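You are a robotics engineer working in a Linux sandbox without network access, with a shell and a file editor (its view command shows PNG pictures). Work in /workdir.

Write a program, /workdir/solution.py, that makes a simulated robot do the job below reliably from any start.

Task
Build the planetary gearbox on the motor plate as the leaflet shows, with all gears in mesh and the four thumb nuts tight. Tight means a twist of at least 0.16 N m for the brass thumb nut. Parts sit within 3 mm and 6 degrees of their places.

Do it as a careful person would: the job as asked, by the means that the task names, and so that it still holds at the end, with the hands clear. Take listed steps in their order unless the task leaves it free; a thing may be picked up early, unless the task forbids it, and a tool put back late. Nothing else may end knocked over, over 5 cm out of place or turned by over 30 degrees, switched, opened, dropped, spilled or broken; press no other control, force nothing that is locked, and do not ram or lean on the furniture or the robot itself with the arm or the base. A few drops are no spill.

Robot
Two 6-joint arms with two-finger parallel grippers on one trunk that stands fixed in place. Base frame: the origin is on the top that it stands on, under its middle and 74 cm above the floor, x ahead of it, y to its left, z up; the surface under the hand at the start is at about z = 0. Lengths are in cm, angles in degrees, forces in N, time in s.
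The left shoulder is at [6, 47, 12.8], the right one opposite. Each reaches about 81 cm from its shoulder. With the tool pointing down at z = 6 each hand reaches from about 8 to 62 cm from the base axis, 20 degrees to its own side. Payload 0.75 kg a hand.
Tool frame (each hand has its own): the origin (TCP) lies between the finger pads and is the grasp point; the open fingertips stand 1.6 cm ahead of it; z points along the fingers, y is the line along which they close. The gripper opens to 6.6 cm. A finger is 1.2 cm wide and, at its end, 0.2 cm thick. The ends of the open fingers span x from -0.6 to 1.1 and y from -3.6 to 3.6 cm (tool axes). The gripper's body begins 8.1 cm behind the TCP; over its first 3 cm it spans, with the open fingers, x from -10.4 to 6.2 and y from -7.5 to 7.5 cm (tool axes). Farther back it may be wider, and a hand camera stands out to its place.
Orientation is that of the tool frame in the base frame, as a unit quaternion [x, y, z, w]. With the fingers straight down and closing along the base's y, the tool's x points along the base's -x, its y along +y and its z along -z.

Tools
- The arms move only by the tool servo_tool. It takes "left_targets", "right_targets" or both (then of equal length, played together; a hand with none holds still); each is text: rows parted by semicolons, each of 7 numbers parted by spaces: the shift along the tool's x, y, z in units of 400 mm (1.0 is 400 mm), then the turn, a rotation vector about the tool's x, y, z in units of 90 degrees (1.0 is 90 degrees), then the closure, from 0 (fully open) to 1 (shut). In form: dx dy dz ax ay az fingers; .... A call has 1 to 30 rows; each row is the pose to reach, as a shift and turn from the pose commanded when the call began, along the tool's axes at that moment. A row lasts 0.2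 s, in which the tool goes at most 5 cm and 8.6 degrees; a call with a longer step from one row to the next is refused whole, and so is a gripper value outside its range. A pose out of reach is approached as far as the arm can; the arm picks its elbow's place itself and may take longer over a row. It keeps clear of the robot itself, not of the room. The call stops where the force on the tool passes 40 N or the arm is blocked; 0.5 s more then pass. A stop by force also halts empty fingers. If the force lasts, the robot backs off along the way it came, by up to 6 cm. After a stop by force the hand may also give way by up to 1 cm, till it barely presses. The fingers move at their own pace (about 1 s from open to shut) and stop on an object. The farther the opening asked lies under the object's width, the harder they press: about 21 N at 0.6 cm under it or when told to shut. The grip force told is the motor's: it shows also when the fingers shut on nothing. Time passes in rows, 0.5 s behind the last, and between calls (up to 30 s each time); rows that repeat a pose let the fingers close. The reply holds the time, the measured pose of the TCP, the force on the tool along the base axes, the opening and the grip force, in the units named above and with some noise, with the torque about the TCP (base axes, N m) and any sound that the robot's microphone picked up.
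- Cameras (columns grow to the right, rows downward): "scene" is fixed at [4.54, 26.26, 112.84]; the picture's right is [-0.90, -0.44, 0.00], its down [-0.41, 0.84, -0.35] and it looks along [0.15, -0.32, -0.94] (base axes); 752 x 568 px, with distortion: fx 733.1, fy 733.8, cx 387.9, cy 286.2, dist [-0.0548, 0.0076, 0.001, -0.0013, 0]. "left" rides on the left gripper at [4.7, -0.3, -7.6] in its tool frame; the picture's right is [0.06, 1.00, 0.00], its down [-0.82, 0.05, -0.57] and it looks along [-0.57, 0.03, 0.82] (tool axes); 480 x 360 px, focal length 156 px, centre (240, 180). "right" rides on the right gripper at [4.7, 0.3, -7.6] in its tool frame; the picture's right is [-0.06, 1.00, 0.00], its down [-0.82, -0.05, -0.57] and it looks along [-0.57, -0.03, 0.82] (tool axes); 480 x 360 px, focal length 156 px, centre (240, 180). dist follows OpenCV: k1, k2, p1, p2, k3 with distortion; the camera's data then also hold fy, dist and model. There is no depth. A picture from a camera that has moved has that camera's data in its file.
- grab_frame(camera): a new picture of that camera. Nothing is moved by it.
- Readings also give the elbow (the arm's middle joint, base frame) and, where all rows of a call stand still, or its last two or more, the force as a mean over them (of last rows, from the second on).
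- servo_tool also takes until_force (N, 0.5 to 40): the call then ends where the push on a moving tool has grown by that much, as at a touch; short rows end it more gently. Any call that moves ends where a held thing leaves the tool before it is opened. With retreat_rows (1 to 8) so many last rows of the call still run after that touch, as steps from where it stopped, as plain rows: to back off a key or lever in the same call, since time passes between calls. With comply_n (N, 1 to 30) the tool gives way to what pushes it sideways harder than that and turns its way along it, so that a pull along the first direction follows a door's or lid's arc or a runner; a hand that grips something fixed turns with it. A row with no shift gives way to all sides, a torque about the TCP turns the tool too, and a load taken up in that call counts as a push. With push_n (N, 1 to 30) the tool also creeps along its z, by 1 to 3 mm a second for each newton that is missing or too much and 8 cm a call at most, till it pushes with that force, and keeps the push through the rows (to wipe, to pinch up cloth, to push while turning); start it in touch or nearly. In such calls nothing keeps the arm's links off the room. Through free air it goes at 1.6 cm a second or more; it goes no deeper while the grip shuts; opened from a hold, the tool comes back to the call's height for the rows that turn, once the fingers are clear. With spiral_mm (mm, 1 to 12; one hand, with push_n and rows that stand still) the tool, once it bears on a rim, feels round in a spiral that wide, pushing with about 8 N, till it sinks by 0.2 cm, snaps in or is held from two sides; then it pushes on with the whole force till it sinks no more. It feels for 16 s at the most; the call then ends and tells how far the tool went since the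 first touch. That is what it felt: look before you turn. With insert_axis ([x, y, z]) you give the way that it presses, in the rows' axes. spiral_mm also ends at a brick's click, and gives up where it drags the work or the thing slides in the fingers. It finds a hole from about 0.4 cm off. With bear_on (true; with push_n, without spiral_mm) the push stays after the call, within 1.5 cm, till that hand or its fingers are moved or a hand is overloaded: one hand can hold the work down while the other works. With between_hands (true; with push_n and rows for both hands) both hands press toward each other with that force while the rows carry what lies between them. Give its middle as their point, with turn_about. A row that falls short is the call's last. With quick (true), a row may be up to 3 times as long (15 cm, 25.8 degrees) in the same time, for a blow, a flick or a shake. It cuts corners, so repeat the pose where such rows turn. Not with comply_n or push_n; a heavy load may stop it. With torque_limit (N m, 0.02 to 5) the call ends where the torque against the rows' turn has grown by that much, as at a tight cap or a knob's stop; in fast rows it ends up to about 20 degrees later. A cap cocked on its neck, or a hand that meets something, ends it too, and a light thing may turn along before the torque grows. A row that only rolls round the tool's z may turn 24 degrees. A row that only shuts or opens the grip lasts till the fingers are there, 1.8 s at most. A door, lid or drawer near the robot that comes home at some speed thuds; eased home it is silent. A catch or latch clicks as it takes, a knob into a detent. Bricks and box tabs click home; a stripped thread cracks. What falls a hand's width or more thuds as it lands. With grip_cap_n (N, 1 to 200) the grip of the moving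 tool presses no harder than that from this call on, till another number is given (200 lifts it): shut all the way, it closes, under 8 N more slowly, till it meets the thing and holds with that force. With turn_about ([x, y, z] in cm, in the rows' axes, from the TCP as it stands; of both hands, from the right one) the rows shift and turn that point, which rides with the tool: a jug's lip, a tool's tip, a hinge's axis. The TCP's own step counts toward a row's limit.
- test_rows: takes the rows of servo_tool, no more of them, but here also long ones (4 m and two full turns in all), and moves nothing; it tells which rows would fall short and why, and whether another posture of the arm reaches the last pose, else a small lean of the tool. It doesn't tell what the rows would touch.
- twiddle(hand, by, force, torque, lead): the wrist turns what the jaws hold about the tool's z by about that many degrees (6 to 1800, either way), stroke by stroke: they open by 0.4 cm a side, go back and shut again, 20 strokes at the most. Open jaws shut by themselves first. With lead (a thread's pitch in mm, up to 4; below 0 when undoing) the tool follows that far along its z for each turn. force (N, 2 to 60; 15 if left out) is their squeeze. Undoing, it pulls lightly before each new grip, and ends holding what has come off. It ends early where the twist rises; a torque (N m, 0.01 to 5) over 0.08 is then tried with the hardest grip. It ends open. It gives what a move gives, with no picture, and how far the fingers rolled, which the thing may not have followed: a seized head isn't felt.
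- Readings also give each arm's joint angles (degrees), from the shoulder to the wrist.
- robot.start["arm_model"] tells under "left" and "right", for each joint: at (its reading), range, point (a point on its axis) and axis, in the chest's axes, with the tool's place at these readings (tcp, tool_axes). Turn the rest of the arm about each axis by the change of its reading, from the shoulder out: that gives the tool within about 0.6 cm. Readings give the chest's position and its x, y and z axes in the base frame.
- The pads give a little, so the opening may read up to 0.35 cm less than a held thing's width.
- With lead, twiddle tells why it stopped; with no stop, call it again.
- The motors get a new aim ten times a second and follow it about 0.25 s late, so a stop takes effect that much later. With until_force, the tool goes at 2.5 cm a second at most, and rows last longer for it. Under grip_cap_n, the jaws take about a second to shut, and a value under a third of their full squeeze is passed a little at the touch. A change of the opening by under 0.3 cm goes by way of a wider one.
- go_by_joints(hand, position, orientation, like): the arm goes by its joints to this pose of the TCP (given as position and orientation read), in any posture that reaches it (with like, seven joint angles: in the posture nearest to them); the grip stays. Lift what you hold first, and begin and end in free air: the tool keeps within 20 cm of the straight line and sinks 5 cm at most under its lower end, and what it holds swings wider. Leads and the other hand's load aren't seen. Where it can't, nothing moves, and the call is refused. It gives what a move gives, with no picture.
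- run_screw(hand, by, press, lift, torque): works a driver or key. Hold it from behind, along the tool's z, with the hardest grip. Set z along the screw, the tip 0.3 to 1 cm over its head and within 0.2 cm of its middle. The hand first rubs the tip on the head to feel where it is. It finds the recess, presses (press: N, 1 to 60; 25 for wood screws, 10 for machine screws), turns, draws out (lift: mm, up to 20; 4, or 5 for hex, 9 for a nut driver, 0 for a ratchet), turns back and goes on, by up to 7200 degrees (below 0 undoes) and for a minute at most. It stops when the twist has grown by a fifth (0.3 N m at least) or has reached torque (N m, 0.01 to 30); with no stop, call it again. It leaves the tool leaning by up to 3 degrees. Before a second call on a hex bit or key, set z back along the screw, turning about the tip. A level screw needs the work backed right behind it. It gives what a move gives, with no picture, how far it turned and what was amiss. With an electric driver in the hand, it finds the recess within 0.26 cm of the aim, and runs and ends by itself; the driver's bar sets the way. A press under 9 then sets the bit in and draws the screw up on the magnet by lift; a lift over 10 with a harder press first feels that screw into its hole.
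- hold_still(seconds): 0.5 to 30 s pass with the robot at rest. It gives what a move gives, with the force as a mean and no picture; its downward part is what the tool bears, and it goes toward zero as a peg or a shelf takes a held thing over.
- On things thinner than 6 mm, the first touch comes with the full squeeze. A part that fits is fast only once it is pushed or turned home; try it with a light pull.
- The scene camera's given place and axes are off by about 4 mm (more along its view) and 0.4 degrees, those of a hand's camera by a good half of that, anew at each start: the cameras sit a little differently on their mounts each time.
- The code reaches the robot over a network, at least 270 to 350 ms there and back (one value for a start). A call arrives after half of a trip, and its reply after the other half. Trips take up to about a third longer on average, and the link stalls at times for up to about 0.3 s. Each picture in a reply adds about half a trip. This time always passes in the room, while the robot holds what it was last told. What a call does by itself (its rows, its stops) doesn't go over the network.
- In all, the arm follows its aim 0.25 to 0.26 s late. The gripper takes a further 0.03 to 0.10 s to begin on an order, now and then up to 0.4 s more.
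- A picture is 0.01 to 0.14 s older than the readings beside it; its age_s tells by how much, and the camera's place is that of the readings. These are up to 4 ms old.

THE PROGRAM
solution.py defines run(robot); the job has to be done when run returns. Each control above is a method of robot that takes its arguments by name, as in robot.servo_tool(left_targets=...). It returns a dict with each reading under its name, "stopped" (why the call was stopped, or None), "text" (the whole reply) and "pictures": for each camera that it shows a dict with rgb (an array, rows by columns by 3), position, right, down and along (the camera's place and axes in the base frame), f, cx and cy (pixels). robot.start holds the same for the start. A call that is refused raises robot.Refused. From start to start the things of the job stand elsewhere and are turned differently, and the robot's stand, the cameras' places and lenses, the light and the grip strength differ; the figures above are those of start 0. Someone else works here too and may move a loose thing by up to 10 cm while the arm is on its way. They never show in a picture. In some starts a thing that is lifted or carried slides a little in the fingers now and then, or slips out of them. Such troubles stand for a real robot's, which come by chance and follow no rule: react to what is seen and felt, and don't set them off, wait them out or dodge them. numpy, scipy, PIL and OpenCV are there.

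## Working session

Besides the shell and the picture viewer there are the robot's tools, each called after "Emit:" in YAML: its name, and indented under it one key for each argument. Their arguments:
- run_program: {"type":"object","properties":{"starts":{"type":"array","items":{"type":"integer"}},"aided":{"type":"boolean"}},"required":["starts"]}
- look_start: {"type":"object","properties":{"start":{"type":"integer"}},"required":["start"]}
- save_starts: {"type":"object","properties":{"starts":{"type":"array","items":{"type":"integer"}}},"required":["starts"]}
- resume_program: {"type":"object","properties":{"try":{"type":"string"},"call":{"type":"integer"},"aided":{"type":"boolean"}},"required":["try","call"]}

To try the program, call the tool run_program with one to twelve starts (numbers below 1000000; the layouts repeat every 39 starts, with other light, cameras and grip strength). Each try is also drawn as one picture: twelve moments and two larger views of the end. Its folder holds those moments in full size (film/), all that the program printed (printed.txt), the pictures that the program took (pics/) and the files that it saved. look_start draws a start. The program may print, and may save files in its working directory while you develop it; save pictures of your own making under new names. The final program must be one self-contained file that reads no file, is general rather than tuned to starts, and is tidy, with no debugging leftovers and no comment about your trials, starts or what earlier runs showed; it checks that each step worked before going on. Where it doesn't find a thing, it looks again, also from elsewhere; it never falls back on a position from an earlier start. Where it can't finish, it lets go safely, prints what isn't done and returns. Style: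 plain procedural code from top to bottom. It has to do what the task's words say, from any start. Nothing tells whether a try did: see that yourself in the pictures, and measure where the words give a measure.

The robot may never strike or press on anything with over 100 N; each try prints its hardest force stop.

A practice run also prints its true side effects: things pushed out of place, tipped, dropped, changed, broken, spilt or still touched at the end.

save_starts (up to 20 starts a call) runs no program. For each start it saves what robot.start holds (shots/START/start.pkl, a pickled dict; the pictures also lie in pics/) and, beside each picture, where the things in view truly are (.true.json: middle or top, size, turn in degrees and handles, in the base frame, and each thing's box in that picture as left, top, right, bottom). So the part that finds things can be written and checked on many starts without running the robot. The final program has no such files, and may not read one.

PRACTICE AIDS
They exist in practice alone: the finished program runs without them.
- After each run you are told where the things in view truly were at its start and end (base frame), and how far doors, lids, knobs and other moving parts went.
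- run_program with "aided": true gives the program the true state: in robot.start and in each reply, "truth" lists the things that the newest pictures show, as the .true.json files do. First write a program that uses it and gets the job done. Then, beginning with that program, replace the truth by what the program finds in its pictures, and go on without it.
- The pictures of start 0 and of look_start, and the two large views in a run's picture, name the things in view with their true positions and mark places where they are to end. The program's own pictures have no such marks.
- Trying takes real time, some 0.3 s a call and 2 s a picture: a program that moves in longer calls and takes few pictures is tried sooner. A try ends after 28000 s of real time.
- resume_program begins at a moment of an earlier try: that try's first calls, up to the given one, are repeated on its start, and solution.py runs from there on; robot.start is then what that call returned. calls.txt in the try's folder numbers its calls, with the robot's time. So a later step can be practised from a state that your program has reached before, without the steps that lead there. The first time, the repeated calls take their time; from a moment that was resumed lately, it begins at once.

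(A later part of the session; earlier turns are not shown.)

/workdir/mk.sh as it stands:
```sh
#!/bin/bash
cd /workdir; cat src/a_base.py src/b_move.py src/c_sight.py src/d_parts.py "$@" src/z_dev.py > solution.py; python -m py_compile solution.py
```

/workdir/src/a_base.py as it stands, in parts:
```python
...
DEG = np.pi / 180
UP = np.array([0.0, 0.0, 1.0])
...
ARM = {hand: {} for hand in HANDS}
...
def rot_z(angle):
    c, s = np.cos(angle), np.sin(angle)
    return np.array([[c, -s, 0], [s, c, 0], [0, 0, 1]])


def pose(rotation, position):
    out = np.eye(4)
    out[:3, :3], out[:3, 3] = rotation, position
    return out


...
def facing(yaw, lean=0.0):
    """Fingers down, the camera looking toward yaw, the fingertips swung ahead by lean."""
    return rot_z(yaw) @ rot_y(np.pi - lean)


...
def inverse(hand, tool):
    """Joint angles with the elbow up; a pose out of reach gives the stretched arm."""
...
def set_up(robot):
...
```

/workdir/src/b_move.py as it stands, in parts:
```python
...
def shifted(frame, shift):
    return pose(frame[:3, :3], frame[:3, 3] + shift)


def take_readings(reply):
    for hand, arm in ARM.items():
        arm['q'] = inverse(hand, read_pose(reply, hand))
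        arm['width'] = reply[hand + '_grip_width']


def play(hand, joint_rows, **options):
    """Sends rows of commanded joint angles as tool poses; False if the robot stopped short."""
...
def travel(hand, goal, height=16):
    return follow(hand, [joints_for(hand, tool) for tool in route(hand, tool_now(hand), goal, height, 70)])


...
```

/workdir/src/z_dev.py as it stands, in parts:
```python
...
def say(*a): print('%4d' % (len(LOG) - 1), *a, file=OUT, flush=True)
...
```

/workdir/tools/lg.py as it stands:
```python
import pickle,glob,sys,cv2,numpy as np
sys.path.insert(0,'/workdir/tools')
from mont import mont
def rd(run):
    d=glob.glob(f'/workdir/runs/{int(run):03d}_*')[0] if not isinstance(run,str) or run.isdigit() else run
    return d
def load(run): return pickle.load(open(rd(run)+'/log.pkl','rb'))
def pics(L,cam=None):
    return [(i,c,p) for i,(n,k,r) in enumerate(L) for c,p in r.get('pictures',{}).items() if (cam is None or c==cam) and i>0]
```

```bash
cd /workdir; cat src/c_sight.py src/d_parts.py; cat exp/e5.py
```

```text
# ---------------------------------------------------------------- edges in the hand cameras' pictures

def project(view, camera, points):
    local = (points - camera[:3, 3]) @ camera[:3, :3]
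    return local[..., :2] / np.maximum(local[..., 2:], 0.05) * view['f'] + view['centre']


def cover(view, camera, points, margin=5):
    """Blanks the part of the picture behind the hull of these points."""
    hull = cv2.convexHull(np.clip(project(view, camera, points), -4000, 4000).round().astype(np.int32))
    mask = np.zeros(view['image'].shape[:2], np.uint8)
    cv2.fillConvexPoly(mask, hull, 1)
    cv2.polylines(mask, [hull], True, 1, margin)
    view['image'][mask > 0] = np.nan


def make_view(hand, picture, fingers=False):
    arm = ARM[hand]
    camera = given_camera(picture)
    camera[:3, 3] -= arm['camera shift']
    view = {'hand': hand, 'rgb': picture['rgb'], 'f': picture['f'], 'centre': np.array([picture['cx'], picture['cy']]),
            'image': cv2.GaussianBlur(picture['rgb'].astype(np.float32), (0, 0), 0.55),
            'q': inverse(hand, camera @ invert(arm['drawn mount']))}
    view['tool'] = true_tool(hand, view['q'])
    view['camera'] = view['tool'] @ camera_mount(hand)
    for side in () if fingers else (-1, 1):
        for corners in (FINGER_CORNERS, FINGER_BOSS):
            cover(view, camera_mount(hand), (corners + [0, arm['width'] / 2, 0]) * [1, side, 1], 3)
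    return view


def sample(image, pixels):
    """The picture's colours at these pixels; nan where it is blanked or ends."""
    flat = pixels.reshape(-1, pixels.shape[-2], 2).astype(np.float32)
    colours = cv2.remap(image, flat, None, cv2.INTER_LINEAR, borderValue=[np.nan] * 4)
    return colours.reshape(pixels.shape[:-1] + image.shape[2:])


def edge_normals(view, camera, edges):
    """Edges are rows of (point, tangent, colour weights); the normals point to their right."""
    pixels = project(view, camera, edges[:, :3])
    along = project(view, camera, edges[:, :3] + 1e-3 * edges[:, 3:6]) - pixels
    return pixels, along[:, ::-1] * [-1, 1] / (np.linalg.norm(along, axis=1, keepdims=True) + 1e-12)


def contrast(change, edges):
    """How strongly a change of colour across each edge is of the kind expected; any kind, if it has no weights."""
    weights = edges[:, None, 6:]
    return np.where(weights.any(-1), (change * weights).sum(-1), np.sqrt((change ** 2).mean(-1)))


def snap(view, camera, edges, reach):
    """For each edge point, the best edge within reach pixels across it: pixel, normal and strength."""
    pixels, normals = edge_normals(view, camera, edges)
    steps = np.arange(-reach - 1, reach + 1.01, 0.5)
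    colours = sample(view['image'], pixels[:, None] + steps[:, None] * normals[:, None])
    strength, steps = contrast(colours[:, 2:] - colours[:, :-2], edges), steps[1:-1]
    before, peak, after = strength[:, :-2], strength[:, 1:-1], strength[:, 2:]
    score = np.where((peak >= before) & (peak > after), peak, 0) * np.exp(-0.5 * (steps[1:-1] / reach) ** 2)
    rows, best = np.arange(len(edges)), score.argmax(1)
    before, peak, after = before[rows, best], peak[rows, best], after[rows, best]
    offsets = steps[1:-1][best] + np.nan_to_num(0.25 * (before - after) / np.minimum(before - 2 * peak + after, -1e-6))
    seen = np.isfinite(strength[:, len(steps) // 2])
    return pixels + offsets[:, None] * normals, normals, np.where(seen, np.where(score[rows, best] > 0, peak, 0), -1)


def fit_edges(views, cameras, edges, x, spread, reaches, faint=6.0, prior=None):
    """Moves x, from which cameras(x) places each view's camera in the model, till the edges lie on the pictures'."""
    prior = x if prior is None else prior
    for reach in reaches:
        models = [edges(camera) for camera in cameras(x)]
        found = [snap(view, camera, model, reach) for view, camera, model in zip(views, cameras(x), models)]
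        strength = np.concatenate([one[2] for one in found])

        def misses(y):
            return np.concatenate([((project(view, camera, model[:, :3]) - one[0]) * one[1]).sum(1)
                                   for view, camera, model, one in zip(views, cameras(y), models, found)])

        scale = max(reach / 5, 0.3)
        for _ in range(3):
            weights = (strength > faint) / np.hypot(scale, misses(x)) / 1.5
            x, information = solve(lambda y: np.r_[misses(y) * weights, (y - prior) / spread], x, 1)
    hits = (strength > faint) & (abs(misses(x)) < 0.8)
    return {'x': x, 'information': information, 'hits': hits, 'seen': strength >= 0,
            'share': hits.sum() / max((strength >= 0).sum(), 1)}


def line(start, end, count, weights=(0, 0, 0)):
    points = np.linspace(start, end, 2 * count + 1)[1::2]
    return np.c_[points, np.tile(np.r_[np.subtract(end, start), weights], (count, 1))]


def circle(radius, z, count, weights=(0, 0, 0), centre=(0, 0, 0)):
    angles = np.arange(count) * 2 * np.pi / count
    return np.c_[polar(radius, angles, z) + centre, polar(1, angles + np.pi / 2), np.tile(weights, (count, 1))]


def seat_camera(hand, pictures):
    """Finds how the hand's camera sits on its mount from the edges of the open fingers."""
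    arm, edges = ARM[hand], []
    for start, end in FINGER_EDGES + [0, FULL_OPENING / 2, 0]:
        start, end = start + 0.12 * (end - start), end + 0.15 * (start - end)
        edges += [line(start, end, 30, [-1, 0, 0]), line(end * [1, -1, 1], start * [1, -1, 1], 30, [-1, 0, 0])]
    views = [make_view(hand, picture, True) for picture in pictures]
    fit = fit_edges(views, lambda x: [arm['drawn mount'] @ twist(x)] * len(views), lambda camera: np.concatenate(edges),
                    np.zeros(6), np.r_[[0.15 * DEG] * 3, [0.25] * 3], (14, 8, 4, 2, 2), 15)
    arm['mount'] = arm['drawn mount'] @ twist(fit['x'])
    return fit['share'] > 0.6


# ---------------------------------------------------------------- the plate, and the arms' errors seen against it

def plate_frame(place=None):
    x, y, yaw = JOB['plate'] if place is None else place
    return pose(rot_z(yaw), [x, y, PLATE_TOP])


def plate_edges(camera):
    """The plate's outline: the lower edge of the sides that face the camera, the upper edge of the others."""
    edges = []
    for angle in np.arange(4) * np.pi / 2:
        out, along = polar(1, angle), polar(PLATE_HALF - 0.15, angle + np.pi / 2)
        middle = out * PLATE_HALF - UP * PLATE_THICK * (camera[:3, 3] @ out > PLATE_HALF)
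        edges.append(line(middle - along, middle + along, 50, [1, 0, 0]))
    return np.concatenate(edges)


def fit_plate(view, camera, reaches, spread):
    fit = fit_edges([view], lambda x: [camera @ twist(x)], plate_edges, np.zeros(6), spread, reaches, 10)
    fit['camera'] = camera @ twist(fit['x'])
    fit['sides'] = int((fit['hits'].reshape(4, -1).sum(1) >= 8).sum())
    return fit


def calibrate(rounds=4):
    """Fits both arms' errors and the plate's place to all sightings of the plate."""
    def misses(x):
        to_plate, out = invert(plate_frame(x[40:])), []
        for sighting in JOB['sightings']:
            hand = sighting['hand']
            errors = x[20 * HANDS.index(hand):][:20]
            camera = to_plate @ true_tool(hand, sighting['q'], errors) @ camera_mount(hand, errors)
            out.append(sighting['root'] @ untwist(invert(sighting['camera']) @ camera))
        return np.array(out)

    x = np.r_[ARM['left']['errors'], ARM['right']['errors'], JOB['plate']]
    prior, spread = np.r_[np.zeros(40), JOB['plate guess']], np.r_[ERROR_SPREAD, ERROR_SPREAD, 3, 3, 0.1]
    weights = 1
    for _ in range(rounds):
        x, _ = solve(lambda y: np.r_[(y - prior) / spread, (weights * misses(y)).ravel()], x, 1)
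        weights = 1 / np.sqrt(1 + (misses(x) ** 2).sum(1, keepdims=True) / 30)
    ARM['left']['errors'], ARM['right']['errors'], JOB['plate'] = x[:20], x[20:40], x[40:]


def note_sighting(view, fit):
    scatter = np.linalg.inv(fit['information']) + np.diag(np.r_[[0.06 * DEG] * 3, [0.02] * 3] ** 2)
    JOB['sightings'].append({'hand': view['hand'], 'q': view['q'], 'camera': fit['camera'],
                             'root': np.linalg.cholesky(np.linalg.inv(scatter)).T})


# ---------------------------------------------------------------- the parts' outlines

LIGHTER, REDDER, BLUER = np.full(3, 1 / 3), np.array([1, -0.5, -0.5]), np.array([0, -1.0, 1.0])
ANY = np.zeros(3)
DIM = dict(sun_hub=0.94, sun_bore=0.26, pl_hub=1.48, pl_bore=0.75, seal_o=0.912, seal_i=0.6, sp_o=0.65, sp_i=0.46,
           nut_o=1.16, nut_i=0.41, nut_lo=0.72, ring_o=7.15, ring_i=6.3, br_end=1.04, br_hole=0.42, br_arm=0.8)


def cylinder(camera, radius, low, high, count, weights, foot=True):
    """An upright cylinder's silhouette: the far half of its top, its two sides and the near half of its foot."""
    distance, bearing = np.hypot(*camera[:2, 3]), np.arctan2(camera[1, 3], camera[0, 3])
    top, bottom = circle(radius, high, count, weights), circle(radius, low, count, weights)
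    near = top[:, :2] @ camera[:2, 3] > radius ** 2
    edges = [top[~near], bottom[near & foot]]
    if distance > 1.5 * radius:
        half = np.arccos(radius / distance)
        edges += [line(polar(radius, bearing + half, low), polar(radius, bearing + half, high), 6, weights),
                  line(polar(radius, bearing - half, high), polar(radius, bearing - half, low), 6, weights)]
    return np.concatenate(edges)


def part_edges(kind, camera):
    """The edges of a part that stands at the origin, as this camera sees them."""
    top, D = PARTS[kind]['height'], DIM
    if kind == 'sun':
        edges = [circle(D['sun_bore'], top - 0.1, 16, [1, 0, 0]), circle(D['sun_hub'], top, 40)]
    elif kind == 'bearing':
        edges = [circle(D['seal_o'], top, 40, -REDDER), circle(D['seal_i'], top, 24, REDDER)]
    elif kind == 'planet':
        edges = [circle(D['pl_bore'], top, 40, [0, 0, 1]), circle(D['pl_hub'], top, 40)]
    elif kind == 'spacer':
        edges = [cylinder(camera, D['sp_o'], 0, top, 32, LIGHTER), circle(D['sp_i'], top, 16, LIGHTER)]
    elif kind == 'nut':
        edges = [cylinder(camera, D['nut_o'], D['nut_lo'], top, 48, BLUER), circle(D['nut_i'], top, 20, [0.5, 0.5, 0])]
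    elif kind == 'ring':
        edges = [cylinder(camera, D['ring_o'], 0, top, 120, REDDER), circle(D['ring_i'], top, 60)]
    else:
        edges = []
        for angle in np.arange(4) * np.pi / 2:
            arm = np.concatenate([circle(D['br_end'], top, 24, centre=[ORBIT, 0, 0])[np.r_[0:9, 16:24]],
                                  circle(D['br_hole'], top, 12, [0, 0, 1], [ORBIT, 0, 0]),
                                  line([1.2, -D['br_arm'], top], [2.7, -D['br_arm'], top], 5),
                                  line([2.7, D['br_arm'], top], [1.2, D['br_arm'], top], 5)])
            edges.append(np.c_[arm[:, :3] @ rot_z(angle).T, arm[:, 3:6] @ rot_z(angle).T, arm[:, 6:]])
    return np.concatenate(edges)


def standing(x):
    """The pose of an upright part from its x, y, z and turn."""
    return pose(rot_z(x[3]), x[:3])


def best_match(view, kind, place, reach, step=0.08):
    """Slides a part's edges over the picture round this place; gives the place where they fit best."""
    span = np.arange(-reach, reach + 1e-6, step)
    shifts = np.stack(np.meshgrid(span, span, [0]), -1).reshape(-1, 3)
    best = (-1, place)
    for turn in np.arange(0, 90, 4) * DEG if kind == 'brace' else [0]:
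        camera = invert(standing(place + [0, 0, 0, turn])) @ view['camera']
        edges = part_edges(kind, camera)[::2]
        normals = edge_normals(view, camera, edges)[1][:, None]
        pixels = project(view, camera, edges[:, None, :3] + shifts @ rot_z(place[3] + turn))
        strength = contrast(sample(view['image'], pixels + 0.8 * normals) - sample(view['image'], pixels - 0.8 * normals), edges)
        scores = np.nan_to_num(np.tanh(strength / 40)).mean(0)
        best = max(best, (scores.max(), place + np.r_[shifts[scores.argmax()], turn]), key=lambda one: one[0])
    return best[1]


def fit_part(views, kind, place, prior, spread, reaches=(3, 2, 1.5)):
    spread = np.r_[spread, 0.2 if kind == 'brace' else 1e-4]
    return fit_edges(views, lambda x: [invert(standing(x)) @ view['camera'] for view in views],
                     lambda camera: part_edges(kind, camera), place, spread, reaches, prior=prior)

WIDE = np.r_[[.08] * 3, [1.5] * 3]
GRASP = {'sun': (1.8, .3, 2.0), 'bearing': (.2, .3, 2.2), 'planet': (1.38, .3, 3.0), 'spacer': (1.5, .3, 1.3), 'nut': (.7, 0, 2.4)}
def see_plate(h, reaches=(4, 2, 2), note=True):
    v = look(h); f = fit_plate(v, invert(plate_frame()) @ v['camera'], reaches, WIDE)
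    say('plate', f['x'] * [57, 57, 57, 1, 1, 1], f['sides'], round(f['share'], 2))
    if note: note_sighting(v, f); calibrate()
    return v, f
def learn(h):
    c = np.r_[JOB['plate'][:2], 0]; az = np.arctan2(*(c - ARM[h]['shoulder'])[1::-1])
    for k, (back, z, roll, lean) in enumerate(((3, 19, 0, 0), (2, 16, 70, 0), (2, 16, -70, 0), (6, 16, 0, 20), (2, 15.5, 0, 0))):
        travel(h, pose(facing(az + roll * DEG, lean * DEG), c + polar(-back, az, z)))
        see_plate(h, (30, 20, 12, 6, 3, 2, 2) if k == 0 else (14, 8, 4, 2, 2))
    say(h, ARM[h]['errors'][:6] / DEG, JOB['plate'])
def grasp_pose(kind, place, yaw, lean):
    tip, x, w = GRASP[kind]; R = facing(yaw, lean)
    return pose(R, place[:3] + UP * tip - R @ [x, 0, TIP])
def in_hand(h, v, kind, grip, spread):
    m = camera_mount(h)
    f = fit_edges([v], lambda x: [invert(grip @ twist(x)) @ m], lambda c: part_edges(kind, c), np.zeros(6), spread, (5, 3, 2, 1.5))
    say('in hand', f['x'] * [57, 57, 57, 1, 1, 1], round(f['share'], 2), 'w', ARM[h]['width'])
    return grip @ twist(f['x'])
def pick(h, kind, xy, roll=0, lean=0):
    place = np.r_[xy, 0, 0]; yaw = np.arctan2(*(place[:3] - ARM[h]['shoulder'])[1::-1]) + roll
    ARM[h]['closure'] = 1 - (GRASP[kind][2] + 1.6) / 6.6
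    travel(h, shifted(grasp_pose(kind, place, yaw, lean), UP * 5))
    V = [look(h)]; place = best_match(V[0], kind, place, 1.5); prior = place.copy()
    f = fit_part(V, kind, place, prior, [1, 1, .2]); place = f['x']; say(kind, place[:3], f['share'])
    glide(h, shifted(grasp_pose(kind, place, yaw, lean), UP * .25))
    V.append(look(h)); f = fit_part(V, kind, place, prior, [1, 1, .2]); place = f['x']
    g = grasp_pose(kind, place, yaw, lean); say(kind, place[:3], f['share'], 'miss', tool_now(h)[:3, 3] - g[:3, 3])
    n = len(LOG); ok = settle(h, [0, 0, 0], g[:3, 3], .06); say('settled', ok, len(LOG) - n, tool_now(h)[:3, 3] - g[:3, 3])
    set_opening(h, 0); say('closed', ARM[h]['width'], tool_now(h)[:3, 3] - g[:3, 3], force(h))
    grip = invert(tool_now(h)) @ standing(np.r_[place[:3], yaw]); grip[1, 3] = 0
    in_hand(h, look(h), kind, grip, np.r_[[2 * DEG] * 2, 1e-4, .3, .3, .3])
    glide(h, shifted(tool_now(h), UP * 3))
    grip = in_hand(h, look(h), kind, grip, np.r_[[1 * DEG] * 2, 1e-4, .3, .3, .05])
    t = tool_now(h) @ grip; say('lifted', t[:3, 3], true_near(kind, t[:3, 3]), grip[:3, 3])
    return grip, lean
def insert(h, kind, grip, lean, xy, top, seat, yaw, off=(0, 0)):
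    R = facing(yaw, lean); pt = grip[:3, 3]
    spot = lambda z: apply(plate_frame(), [*xy, z])
    travel(h, pose(R, spot(max(top, 0) + 1.5) - R @ pt), 16)
    glide(h, pose(R, spot(top + .5) - R @ pt))
    v, f = see_plate(h)
    grip = in_hand(h, v, kind, grip, np.r_[[1 * DEG] * 2, 1e-4, .3, .3, .05]); pt = grip[:3, 3]
    now = lambda: apply(invert(plate_frame()) @ tool_now(h), pt) - [*xy, 0]
    for k in range(6):
        say('  at', now(), ARM[h]['lag'].ravel() / DEG)
        if settle(h, pt, spot(top + .25) + [*off, 0], .03, 1): break
    say('truth', true_near(kind, spot(0)), spot(now()[2]))
    for dz in (0, -.2, -.4, -.6):
        follow(h, [ARM[h]['q'] + fine_joints(h, pt) @ (UP * (top + dz - now()[2]))], learn=False); say('  down', top + dz, now(), force(h))
    if now()[2] > top - .35: look(h); return False
    z = now()[2]; base = tool_now(h)
    for zz in list(np.arange(z - 1, seat + .6, -1.)) + [seat + .4, seat + .2, seat, seat - .2, seat - .4]:
        glide(h, shifted(base, UP * (zz - z)), learn=False); say('  down %.2f' % zz, now(), force(h))
        if now()[2] - zz > .4: break
    in_hand(h, look(h), kind, grip, np.r_[[3 * DEG] * 2, 1e-4, .3, .3, .3]); say('truth', true_near(kind, spot(0)))
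    set_opening(h, GRASP[kind][2] + .8); say('open', now())
    t = tool_now(h); glide(h, shifted(t, UP * (14.3 - t[2, 3]))); say('up', now()); look(h); say('truth', true_near(kind, spot(0)))
    return True
def main(robot):
    set_up(robot); h = 'right'
    JOB['plate'] = JOB['plate guess'] = np.array([34., 0, 0])
    travel('left', pose(facing(0), [28, 47, 26]), 26)
    seat_camera(h, [robot.start['pictures'][h]]); learn(h)
    P = 2.652
    g, l = pick(h, 'sun', (34.2, -29.5))
    if not insert(h, 'sun', g, l, (0, 0), 2.4, .2, 90 * DEG): return
    g, l = pick(h, 'bearing', (12.1, -20.8))
    if not insert(h, 'bearing', g, l, (-P, -P), 5.75, .1, 45 * DEG): return
    g, l = pick(h, 'planet', (47.2, -29.8))
    if not insert(h, 'planet', g, l, (-P, -P), 5.75, .1, 45 * DEG): return
    g, l = pick(h, 'spacer', (21, -28.7))
    if not insert(h, 'spacer', g, l, (-P, -P), 5.75, 1.2, 45 * DEG): return
```

```bash
cd /workdir; cat exp/e6.py; cat runs/011_start2/trace.txt | cut -c1-200 | head -150; cat tools/jl.py; ls start0 start0/pics
```

```text
def main(robot):
    set_up(robot); h = 'right'
    travel('left', pose(facing(0), [28, 47, 26]), 26)
    T = pose(facing(60 * DEG), [33, -1, 15.5]); q0 = inverse(h, T)
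    play(h, [inverse(h, shifted(T, UP * 4))]); play(h, [q0] * 2)
    def rep(tag, c):
        r = robot.last; q = np.array(r[h + '_joint angles'])[[0, 1, 3, 4, 5, 6]]
        say(tag, 't', r['clock'], 'cmd', (c - q0)[[0, 1, 2, 4]] / DEG, 'q', (ARM[h]['q'] - q0)[[0, 1, 2, 4]] / DEG, 'raw', (q - q0 / DEG)[[0, 1, 2, 4]].round(1), 'dz %.2f' % (forward(h, ARM[h]['q'])[2, 3] - 15.5))
    for s in (1, 2, 4, 8):
        take_readings(robot.hold_still(seconds=s)); rep('hold', q0)
    for k, seq in ((1, [-.5, -1, -1.5, -2, -2.5, -3, -3.2, -3.4, -3, -2.5, -2, -1.5, -1, -.5, -.3, -.1, 0]), (0, [.1, .2, .3, .4, .5, .4, .3, .2, .1, 0, -.1, -.2, -.3, 0]), (4, [.2, .4, .6, .8, 1, .8, .6, .4, .2, 0, -.2, -.4, -.6, 0]), (2, [-.3, -.6, -.9, -1.2, -1.5, -1.2, -.9, -.6, -.3, 0])):
        for a in seq:
            c = q0 + np.eye(6)[k] * a * DEG; play(h, [c] * 2); rep('J%d' % k, c)
            if a == -3.4:
                for s in (1, 2, 4): take_readings(robot.hold_still(seconds=s)); rep('hold', c)
   4 hold t 7.2 cmd [0. 0. 0. 0.] q [ 0.11  2.17 -1.27  0.88] raw [ 0.1  2.4 -1.5  0.9] dz -1.36
   5 hold t 10.2 cmd [0. 0. 0. 0.] q [ 0.12  1.96 -1.01  0.73] raw [ 0.1  2.3 -1.4  0.9] dz -1.30
   6 hold t 14.9 cmd [0. 0. 0. 0.] q [ 0.09  1.83 -0.91  0.6 ] raw [ 0.1  2.1 -1.3  0.9] dz -1.23
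   7 hold t 23.8 cmd [0. 0. 0. 0.] q [ 0.03  1.65 -0.94  0.75] raw [ 0.   1.9 -1.2  0.8] dz -1.05
   8 J1 t 25.0 cmd [ 0.  -0.5  0.   0. ] q [ 0.07  1.64 -0.98  0.76] raw [ 0.   1.9 -1.2  0.8] dz -1.02
   9 J1 t 26.2 cmd [ 0. -1.  0.  0.] q [ 0.08  0.88 -0.59  0.46] raw [ 0.1  1.2 -1.   0.6] dz -0.51
  10 J1 t 27.4 cmd [ 0.  -1.5  0.   0. ] q [ 0.07  0.3  -0.5   0.28] raw [ 0.1  0.5 -0.7  0.4] dz -0.02
  11 J1 t 28.7 cmd [ 0. -2.  0.  0.] q [ 0.08  0.06 -0.81  0.58] raw [ 0.1  0.2 -1.   0.7] dz 0.37
  12 J1 t 29.9 cmd [ 0.  -2.5  0.   0. ] q [ 0.07 -0.62 -0.64  0.42] raw [ 0.1 -0.3 -1.   0.6] dz 0.91
  13 J1 t 31.1 cmd [ 0. -3.  0.  0.] q [ 0.05 -1.24 -0.47  0.3 ] raw [ 0.1 -1.1 -0.6  0.3] dz 1.40
  14 J1 t 32.4 cmd [ 0.  -3.2  0.   0. ] q [ 0.07 -1.21 -0.61  0.56] raw [ 0.1 -1.1 -0.6  0.5] dz 1.44
  15 J1 t 33.6 cmd [ 0.  -3.4  0.   0. ] q [ 0.08 -1.4  -0.56  0.7 ] raw [ 0.1 -1.2 -0.8  0.8] dz 1.59
  16 hold t 35.5 cmd [ 0.  -3.4  0.   0. ] q [ 0.06 -1.45 -0.73  0.77] raw [ 0.1 -1.2 -1.   0.9] dz 1.73
  17 hold t 38.3 cmd [ 0.  -3.4  0.   0. ] q [ 0.08 -1.45 -0.93  0.87] raw [ 0.1 -1.3 -1.1  0.9] dz 1.83
  18 hold t 43.1 cmd [ 0.  -3.4  0.   0. ] q [ 0.09 -1.62 -0.88  0.74] raw [ 0.1 -1.4 -1.2  0.9] dz 1.97
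  19 J1 t 44.4 cmd [ 0. -3.  0.  0.] q [ 0.09 -1.73 -0.27  0.24] raw [ 0.1 -1.4 -0.7  0.4] dz 1.75
  20 J1 t 45.6 cmd [ 0.  -2.5  0.   0. ] q [ 0.14 -1.79 -0.07  0.09] raw [ 0.1 -1.5 -0.5  0.4] dz 1.70
  21 J1 t 46.8 cmd [ 0. -2.  0.  0.] q [ 0.09 -1.65 -0.38  0.47] raw [ 0.1 -1.5 -0.6  0.6] dz 1.73
  22 J1 t 48.1 cmd [ 0.  -1.5  0.   0. ] q [ 0.12 -1.42 -0.31  0.32] raw [ 0.1 -1.2 -0.6  0.4] dz 1.48
  23 J1 t 49.3 cmd [ 0. -1.  0.  0.] q [ 0.07 -1.32  0.01 -0.  ] raw [ 0.1 -1.1 -0.3  0.1] dz 1.22
  24 J1 t 50.6 cmd [ 0.  -0.5  0.   0. ] q [ 0.07 -0.72  0.22 -0.15] raw [ 0.1 -0.4 -0.3  0.1] dz 0.55
  25 J1 t 51.8 cmd [ 0.  -0.3  0.   0. ] q [ 0.06 -0.34 -0.07  0.12] raw [ 0.1 -0.2 -0.3  0.2] dz 0.35
  26 J1 t 53.1 cmd [ 0.  -0.1  0.   0. ] q [ 0.08 -0.22  0.04  0.04] raw [ 0.1 -0.  -0.3  0.2] dz 0.18
  27 J1 t 54.4 cmd [0. 0. 0. 0.] q [ 0.08 -0.22  0.09  0.  ] raw [ 0.1  0.1 -0.3  0.2] dz 0.16
  28 J0 t 55.6 cmd [0.1 0.  0.  0. ] q [ 0.07  0.07 -0.01  0.07] raw [ 0.1  0.3 -0.3  0.2] dz -0.06
  29 J0 t 56.9 cmd [0.2 0.  0.  0. ] q [ 0.07  0.07 -0.01  0.07] raw [ 0.1  0.3 -0.3  0.2] dz -0.06
  30 J0 t 58.1 cmd [0.3 0.  0.  0. ] q [ 0.14  0.16 -0.12  0.15] raw [ 0.1  0.3 -0.3  0.2] dz -0.08
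  31 J0 t 59.3 cmd [0.4 0.  0.  0. ] q [0.23 0.06 0.05 0.08] raw [ 0.2  0.3 -0.3  0.2] dz -0.08
  32 J0 t 60.5 cmd [0.5 0.  0.  0. ] q [ 0.41  0.15 -0.08  0.11] raw [ 0.4  0.3 -0.3  0.2] dz -0.10
  33 J0 t 61.8 cmd [0.4 0.  0.  0. ] q [ 0.42  0.13 -0.    0.06] raw [ 0.4  0.3 -0.3  0.2] dz -0.12
  34 J0 t 63.0 cmd [0.3 0.  0.  0. ] q [0.42 0.12 0.05 0.01] raw [ 0.4  0.4 -0.3  0.2] dz -0.14
  35 J0 t 64.3 cmd [0.2 0.  0.  0. ] q [ 0.43  0.1   0.1  -0.02] raw [ 0.4  0.4 -0.3  0.2] dz -0.15
  36 J0 t 65.5 cmd [0.1 0.  0.  0. ] q [0.29 0.18 0.01 0.04] raw [ 0.3  0.4 -0.3  0.2] dz -0.17
  37 J0 t 66.8 cmd [0. 0. 0. 0.] q [ 0.24  0.2  -0.04  0.06] raw [ 0.2  0.4 -0.3  0.2] dz -0.17
  38 J0 t 68.0 cmd [-0.1  0.   0.   0. ] q [ 0.03  0.18 -0.    0.04] raw [ 0.   0.4 -0.3  0.2] dz -0.17
  39 J0 t 69.2 cmd [-0.2  0.   0.   0. ] q [-0.05  0.32 -0.23  0.23] raw [ 0.   0.4 -0.4  0.2] dz -0.18
  40 J0 t 70.5 cmd [-0.3  0.   0.   0. ] q [-0.11  0.33 -0.31  0.3 ] raw [-0.1  0.5 -0.4  0.2] dz -0.15
  41 J0 t 71.8 cmd [0. 0. 0. 0.] q [-0.11  0.33 -0.26  0.26] raw [-0.1  0.5 -0.4  0.2] dz -0.17
  42 J4 t 73.0 cmd [0.  0.  0.  0.2] q [-0.11  0.32 -0.23  0.23] raw [-0.1  0.5 -0.3  0.2] dz -0.18
  43 J4 t 74.2 cmd [0.  0.  0.  0.4] q [-0.11  0.15  0.16  0.43] raw [-0.1  0.5 -0.4  0.8] dz -0.22
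  44 J4 t 75.5 cmd [0.  0.  0.  0.6] q [-0.09  0.16  0.14  0.44] raw [-0.1  0.5 -0.4  0.8] dz -0.22
  45 J4 t 76.7 cmd [0.  0.  0.  0.8] q [-0.06  0.4   0.07  0.69] raw [-0.1  0.5  0.   0.6] dz -0.40
  46 J4 t 78.0 cmd [0. 0. 0. 1.] q [-0.05  0.29  0.29  0.58] raw [-0.1  0.5  0.   0.7] dz -0.41
  47 J4 t 79.3 cmd [0.  0.  0.  0.8] q [-0.04  0.24  0.39  0.52] raw [-0.1  0.5  0.   0.7] dz -0.42
  48 J4 t 80.5 cmd [0.  0.  0.  0.6] q [-0.05  0.24  0.19  0.72] raw [-0.1  0.5 -0.2  1. ] dz -0.32
  49 J4 t 81.8 cmd [0.  0.  0.  0.4] q [0.02 0.21 0.19 0.55] raw [ 0.   0.5 -0.2  0.8] dz -0.29
  50 J4 t 83.0 cmd [0.  0.  0.  0.2] q [ 0.04  0.42 -0.3   0.83] raw [ 0.   0.6 -0.4  0.8] dz -0.23
  51 J4 t 84.2 cmd [0. 0. 0. 0.] q [0.04 0.24 0.02 0.28] raw [ 0.   0.6 -0.5  0.6] dz -0.23
  52 J4 t 85.5 cmd [ 0.   0.   0.  -0.2] q [ 0.04  0.45 -0.59  0.53] raw [ 0.   0.7 -0.9  0.6] dz -0.11
  53 J4 t 86.7 cmd [ 0.   0.   0.  -0.4] q [ 0.03  0.4  -0.18 -0.14] raw [ 0.   0.7 -0.6  0.1] dz -0.28
  54 J4 t 88.0 cmd [ 0.   0.   0.  -0.6] q [ 0.08  0.53 -0.41 -0.29] raw [ 0.   0.7 -0.6 -0.2] dz -0.28
  55 J4 t 89.2 cmd [0. 0. 0. 0.] q [-0.02  0.64 -0.57  0.31] raw [ 0.   0.7 -0.6  0.3] dz -0.30
  56 J2 t 90.5 cmd [ 0.   0.  -0.3  0. ] q [ 0.02  0.51 -0.73  0.44] raw [ 0.   0.7 -1.   0.5] dz -0.10
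  57 J2 t 91.7 cmd [ 0.   0.  -0.6  0. ] q [ 0.02  0.54 -0.76  0.44] raw [ 0.   0.7 -1.   0.5] dz -0.11
  58 J2 t 93.0 cmd [ 0.   0.  -0.9  0. ] q [ 0.05  0.55 -1.34  0.57] raw [ 0.   0.8 -1.6  0.7] dz 0.19
  59 J2 t 94.2 cmd [ 0.   0.  -1.2  0. ] q [ 0.06  0.76 -2.08  0.53] raw [ 0.   0.9 -2.3  0.6] dz 0.38
  60 J2 t 95.5 cmd [ 0.   0.  -1.5  0. ] q [ 0.04  0.82 -2.21  0.75] raw [ 0.   0.9 -2.3  0.8] dz 0.39
  61 J2 t 96.7 cmd [ 0.   0.  -1.2  0. ] q [ 0.05  0.8  -1.71  0.43] raw [ 0.   0.9 -1.8  0.4] dz 0.15
  62 J2 t 98.0 cmd [ 0.   0.  -0.9  0. ] q [ 0.03  0.61 -1.01  0.07] raw [ 0.   0.9 -1.4  0.3] dz -0.04
  63 J2 t 99.2 cmd [ 0.   0.  -0.6  0. ] q [ 0.03  0.73 -1.17  0.37] raw [ 0.   0.9 -1.4  0.4] dz -0.07
  64 J2 t 100.5 cmd [ 0.   0.  -0.3  0. ] q [ 0.04  0.59 -0.63  0.07] raw [ 0.   0.9 -1.1  0.3] dz -0.22
  65 J2 t 101.7 cmd [0. 0. 0. 0.] q [ 0.06  0.67 -0.7   0.21] raw [ 0.   0.9 -1.   0.3] dz -0.26
import sys;sys.path.insert(0,'tools')
from lg import *
exec(open('src/a_base.py').read()+open('src/b_move.py').read())
np.set_printoptions(precision=2,suppress=True,linewidth=200,formatter={'float':lambda v:'%6.2f'%v})
def jl(run,h,a,b):
    L=load(run);out=[];pc=pq=None
    for i,e in enumerate(L[:b]):
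        if e[0]!='servo_tool' or h+'_targets' not in e[1]: continue
        ARM.update(e[3]);row=np.array(e[1][h+'_targets'].split(';')[-1].split(),float)
        c=inverse(h,ARM[h]['command']@twist(np.r_[row[3:6]*90*DEG,row[:3]*40]))/DEG;q=inverse(h,read_pose(e[2],h))/DEG
        if i>=a and pc is not None: print('%3d'%i,'%6.1f'%e[2]['clock'],'%2d'%len(e[1][h+'_targets'].split(';')),'dc',(c-pc)[:5],'dq',(q-pq)[:5],'lag',(q-c)[:5],e[2][h+'_wrist_force'])
        pc,pq=c,q
if __name__=='__main__': jl(sys.argv[1],sys.argv[2],int(sys.argv[3]),int(sys.argv[4]))
start0:
pics

start0/pics:
000_left.json
000_left.png
000_right.json
000_right.png
000_scene.json
000_scene.png
```

View /workdir/start0/pics/000_scene.png

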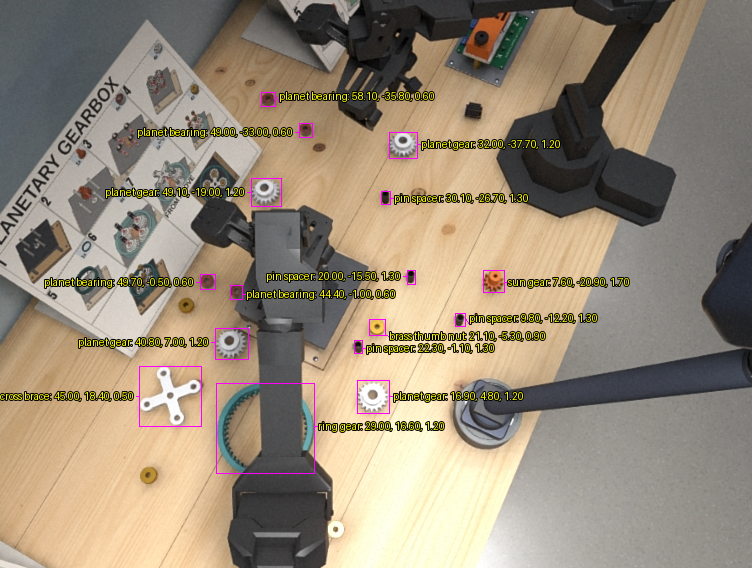

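```bash
cd /workdir; cat > exp/e7.py <<'EOF'
def main(robot):
    set_up(robot); h = 'right'
    travel('left', pose(facing(0), [28, 47, 26]), 26)
    for P in ([33, -1, 15.5], [30, -25, 8]):
        az = np.arctan2(*(np.array(P) - ARM[h]['shoulder'])[1::-1])
        T = pose(facing(az), P); q0 = inverse(h, T)
        travel(h, shifted(T, UP * 4), 18); play(h, [q0] * 2)
        B = rot_z(az)
        def rep(tag):
            r = robot.last; q = np.array(r[h + '_joint angles'])[[0, 1, 3, 4, 5, 6]]
            say(tag, 't', r['clock'], 'mm rad/tan/z', (np.array(r[h + '_position']) - P) @ B * 10, 'raw', (q - q0 / DEG).round(1))
        def raw(d, n=1, rest=1):
            rows = ['%.6f %.6f %.6f 0 0 0 0' % tuple(np.array(d) * (k + 1) / n) for k in range(n)]
            robot.servo_tool(right_targets=';'.join(rows + rows[-1:] * rest))
        for k in range(5): raw([0, 0, 0]); rep('zero')
        for k in range(25): raw([0, .0004, 0]); rep('tiny y')
        for k in range(25): raw([-.0004, 0, 0]); rep('tiny -x')
        for k in range(10): raw([0, -.002, 0], 8); rep('ramp -y')
        for k in range(10): raw([.002, 0, 0], 8); rep('ramp x')
        for k in range(10): raw([0, 0, .002], 8); rep('ramp z')
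        r = robot.go_by_joints(hand=h, position=list(T[:3, 3] + [0, 0, 5]), orientation=list(Rotation.from_matrix(T[:3, :3]).as_quat())); rep('goj'); say(r['text'])
        raw([0, 0, 5 / 40], 3); rep('down5')
        ARM[h]['command'] = T; take_readings(robot.last)
EOF
./mk.sh exp/e7.py
```

```text
(no output)
```

Emit:
run_program:
  starts: [2]
  aided: true

```text
start 2: the program ran to its end; ended at 314 s after 179 calls; force stops 0; side effects: none; picture: runs/012_start2/film.png
truly, at the start (base frame, cm): sun gear middle [34.2, -29.5, 1.7], turned 80.0 degrees; planet bearing middle [27.5, -16.0, 0.6], turned -174.0 degrees; planet gear middle [10.2, 0.9, 1.2], turned 71.0 degrees; pin spacer middle [32.7, -20.0, 1.3], turned -85.0 degrees; planet bearing middle [21.1, 0.8, 0.6], turned 140.0 degrees; planet gear middle [47.2, -29.8, 1.2], turned -169.0 degrees; pin spacer middle [21.0, -28.7, 1.3], turned -6.0 degrees; planet bearing middle [12.1, -20.8, 0.6], turned 116.0 degrees; planet gear middle [12.2, -10.7, 1.2], turned 61.0 degrees; pin spacer middle [29.7, -35.8, 1.3], turned -178.0 degrees; planet bearing middle [49.1, 6.5, 0.6], turned -75.0 degrees; planet gear middle [42.5, -18.3, 1.2], turned 152.0 degrees; pin spacer middle [14.6, -24.8, 1.3], turned -14.0 degrees; ring gear middle [26.3, 22.9, 1.2], turned -89.0 degrees; cross brace middle [43.5, 16.7, 0.5], turned -178.0 degrees; brass thumb nut middle [59.1, 27.5, 0.9], turned -176.0 degrees
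truly, at the end (base frame, cm): sun gear middle [34.2, -29.5, 1.7], turned 80.0 degrees; planet bearing middle [27.5, -16.0, 0.6], turned -174.0 degrees; planet gear middle [10.2, 0.9, 1.2], turned 71.0 degrees; pin spacer middle [32.7, -20.0, 1.3], turned -85.0 degrees; planet bearing middle [21.1, 0.8, 0.6], turned 140.0 degrees; planet gear middle [47.2, -29.8, 1.2], turned -169.0 degrees; pin spacer middle [21.0, -28.7, 1.3], turned -6.0 degrees; planet bearing middle [12.1, -20.8, 0.6], turned 116.0 degrees; planet gear middle [12.2, -10.7, 1.2], turned 61.0 degrees; pin spacer middle [29.7, -35.8, 1.3], turned -178.0 degrees; planet bearing middle [49.1, 6.5, 0.6], turned -75.0 degrees; planet gear middle [42.5, -18.3, 1.2], turned 152.0 degrees; pin spacer middle [14.6, -24.8, 1.3], turned -14.0 degrees; ring gear middle [26.3, 22.9, 1.2], turned -89.0 degrees; cross brace middle [43.5, 16.7, 0.5], turned -178.0 degrees; brass thumb nut middle [59.1, 27.5, 0.9], turned -176.0 degrees
```

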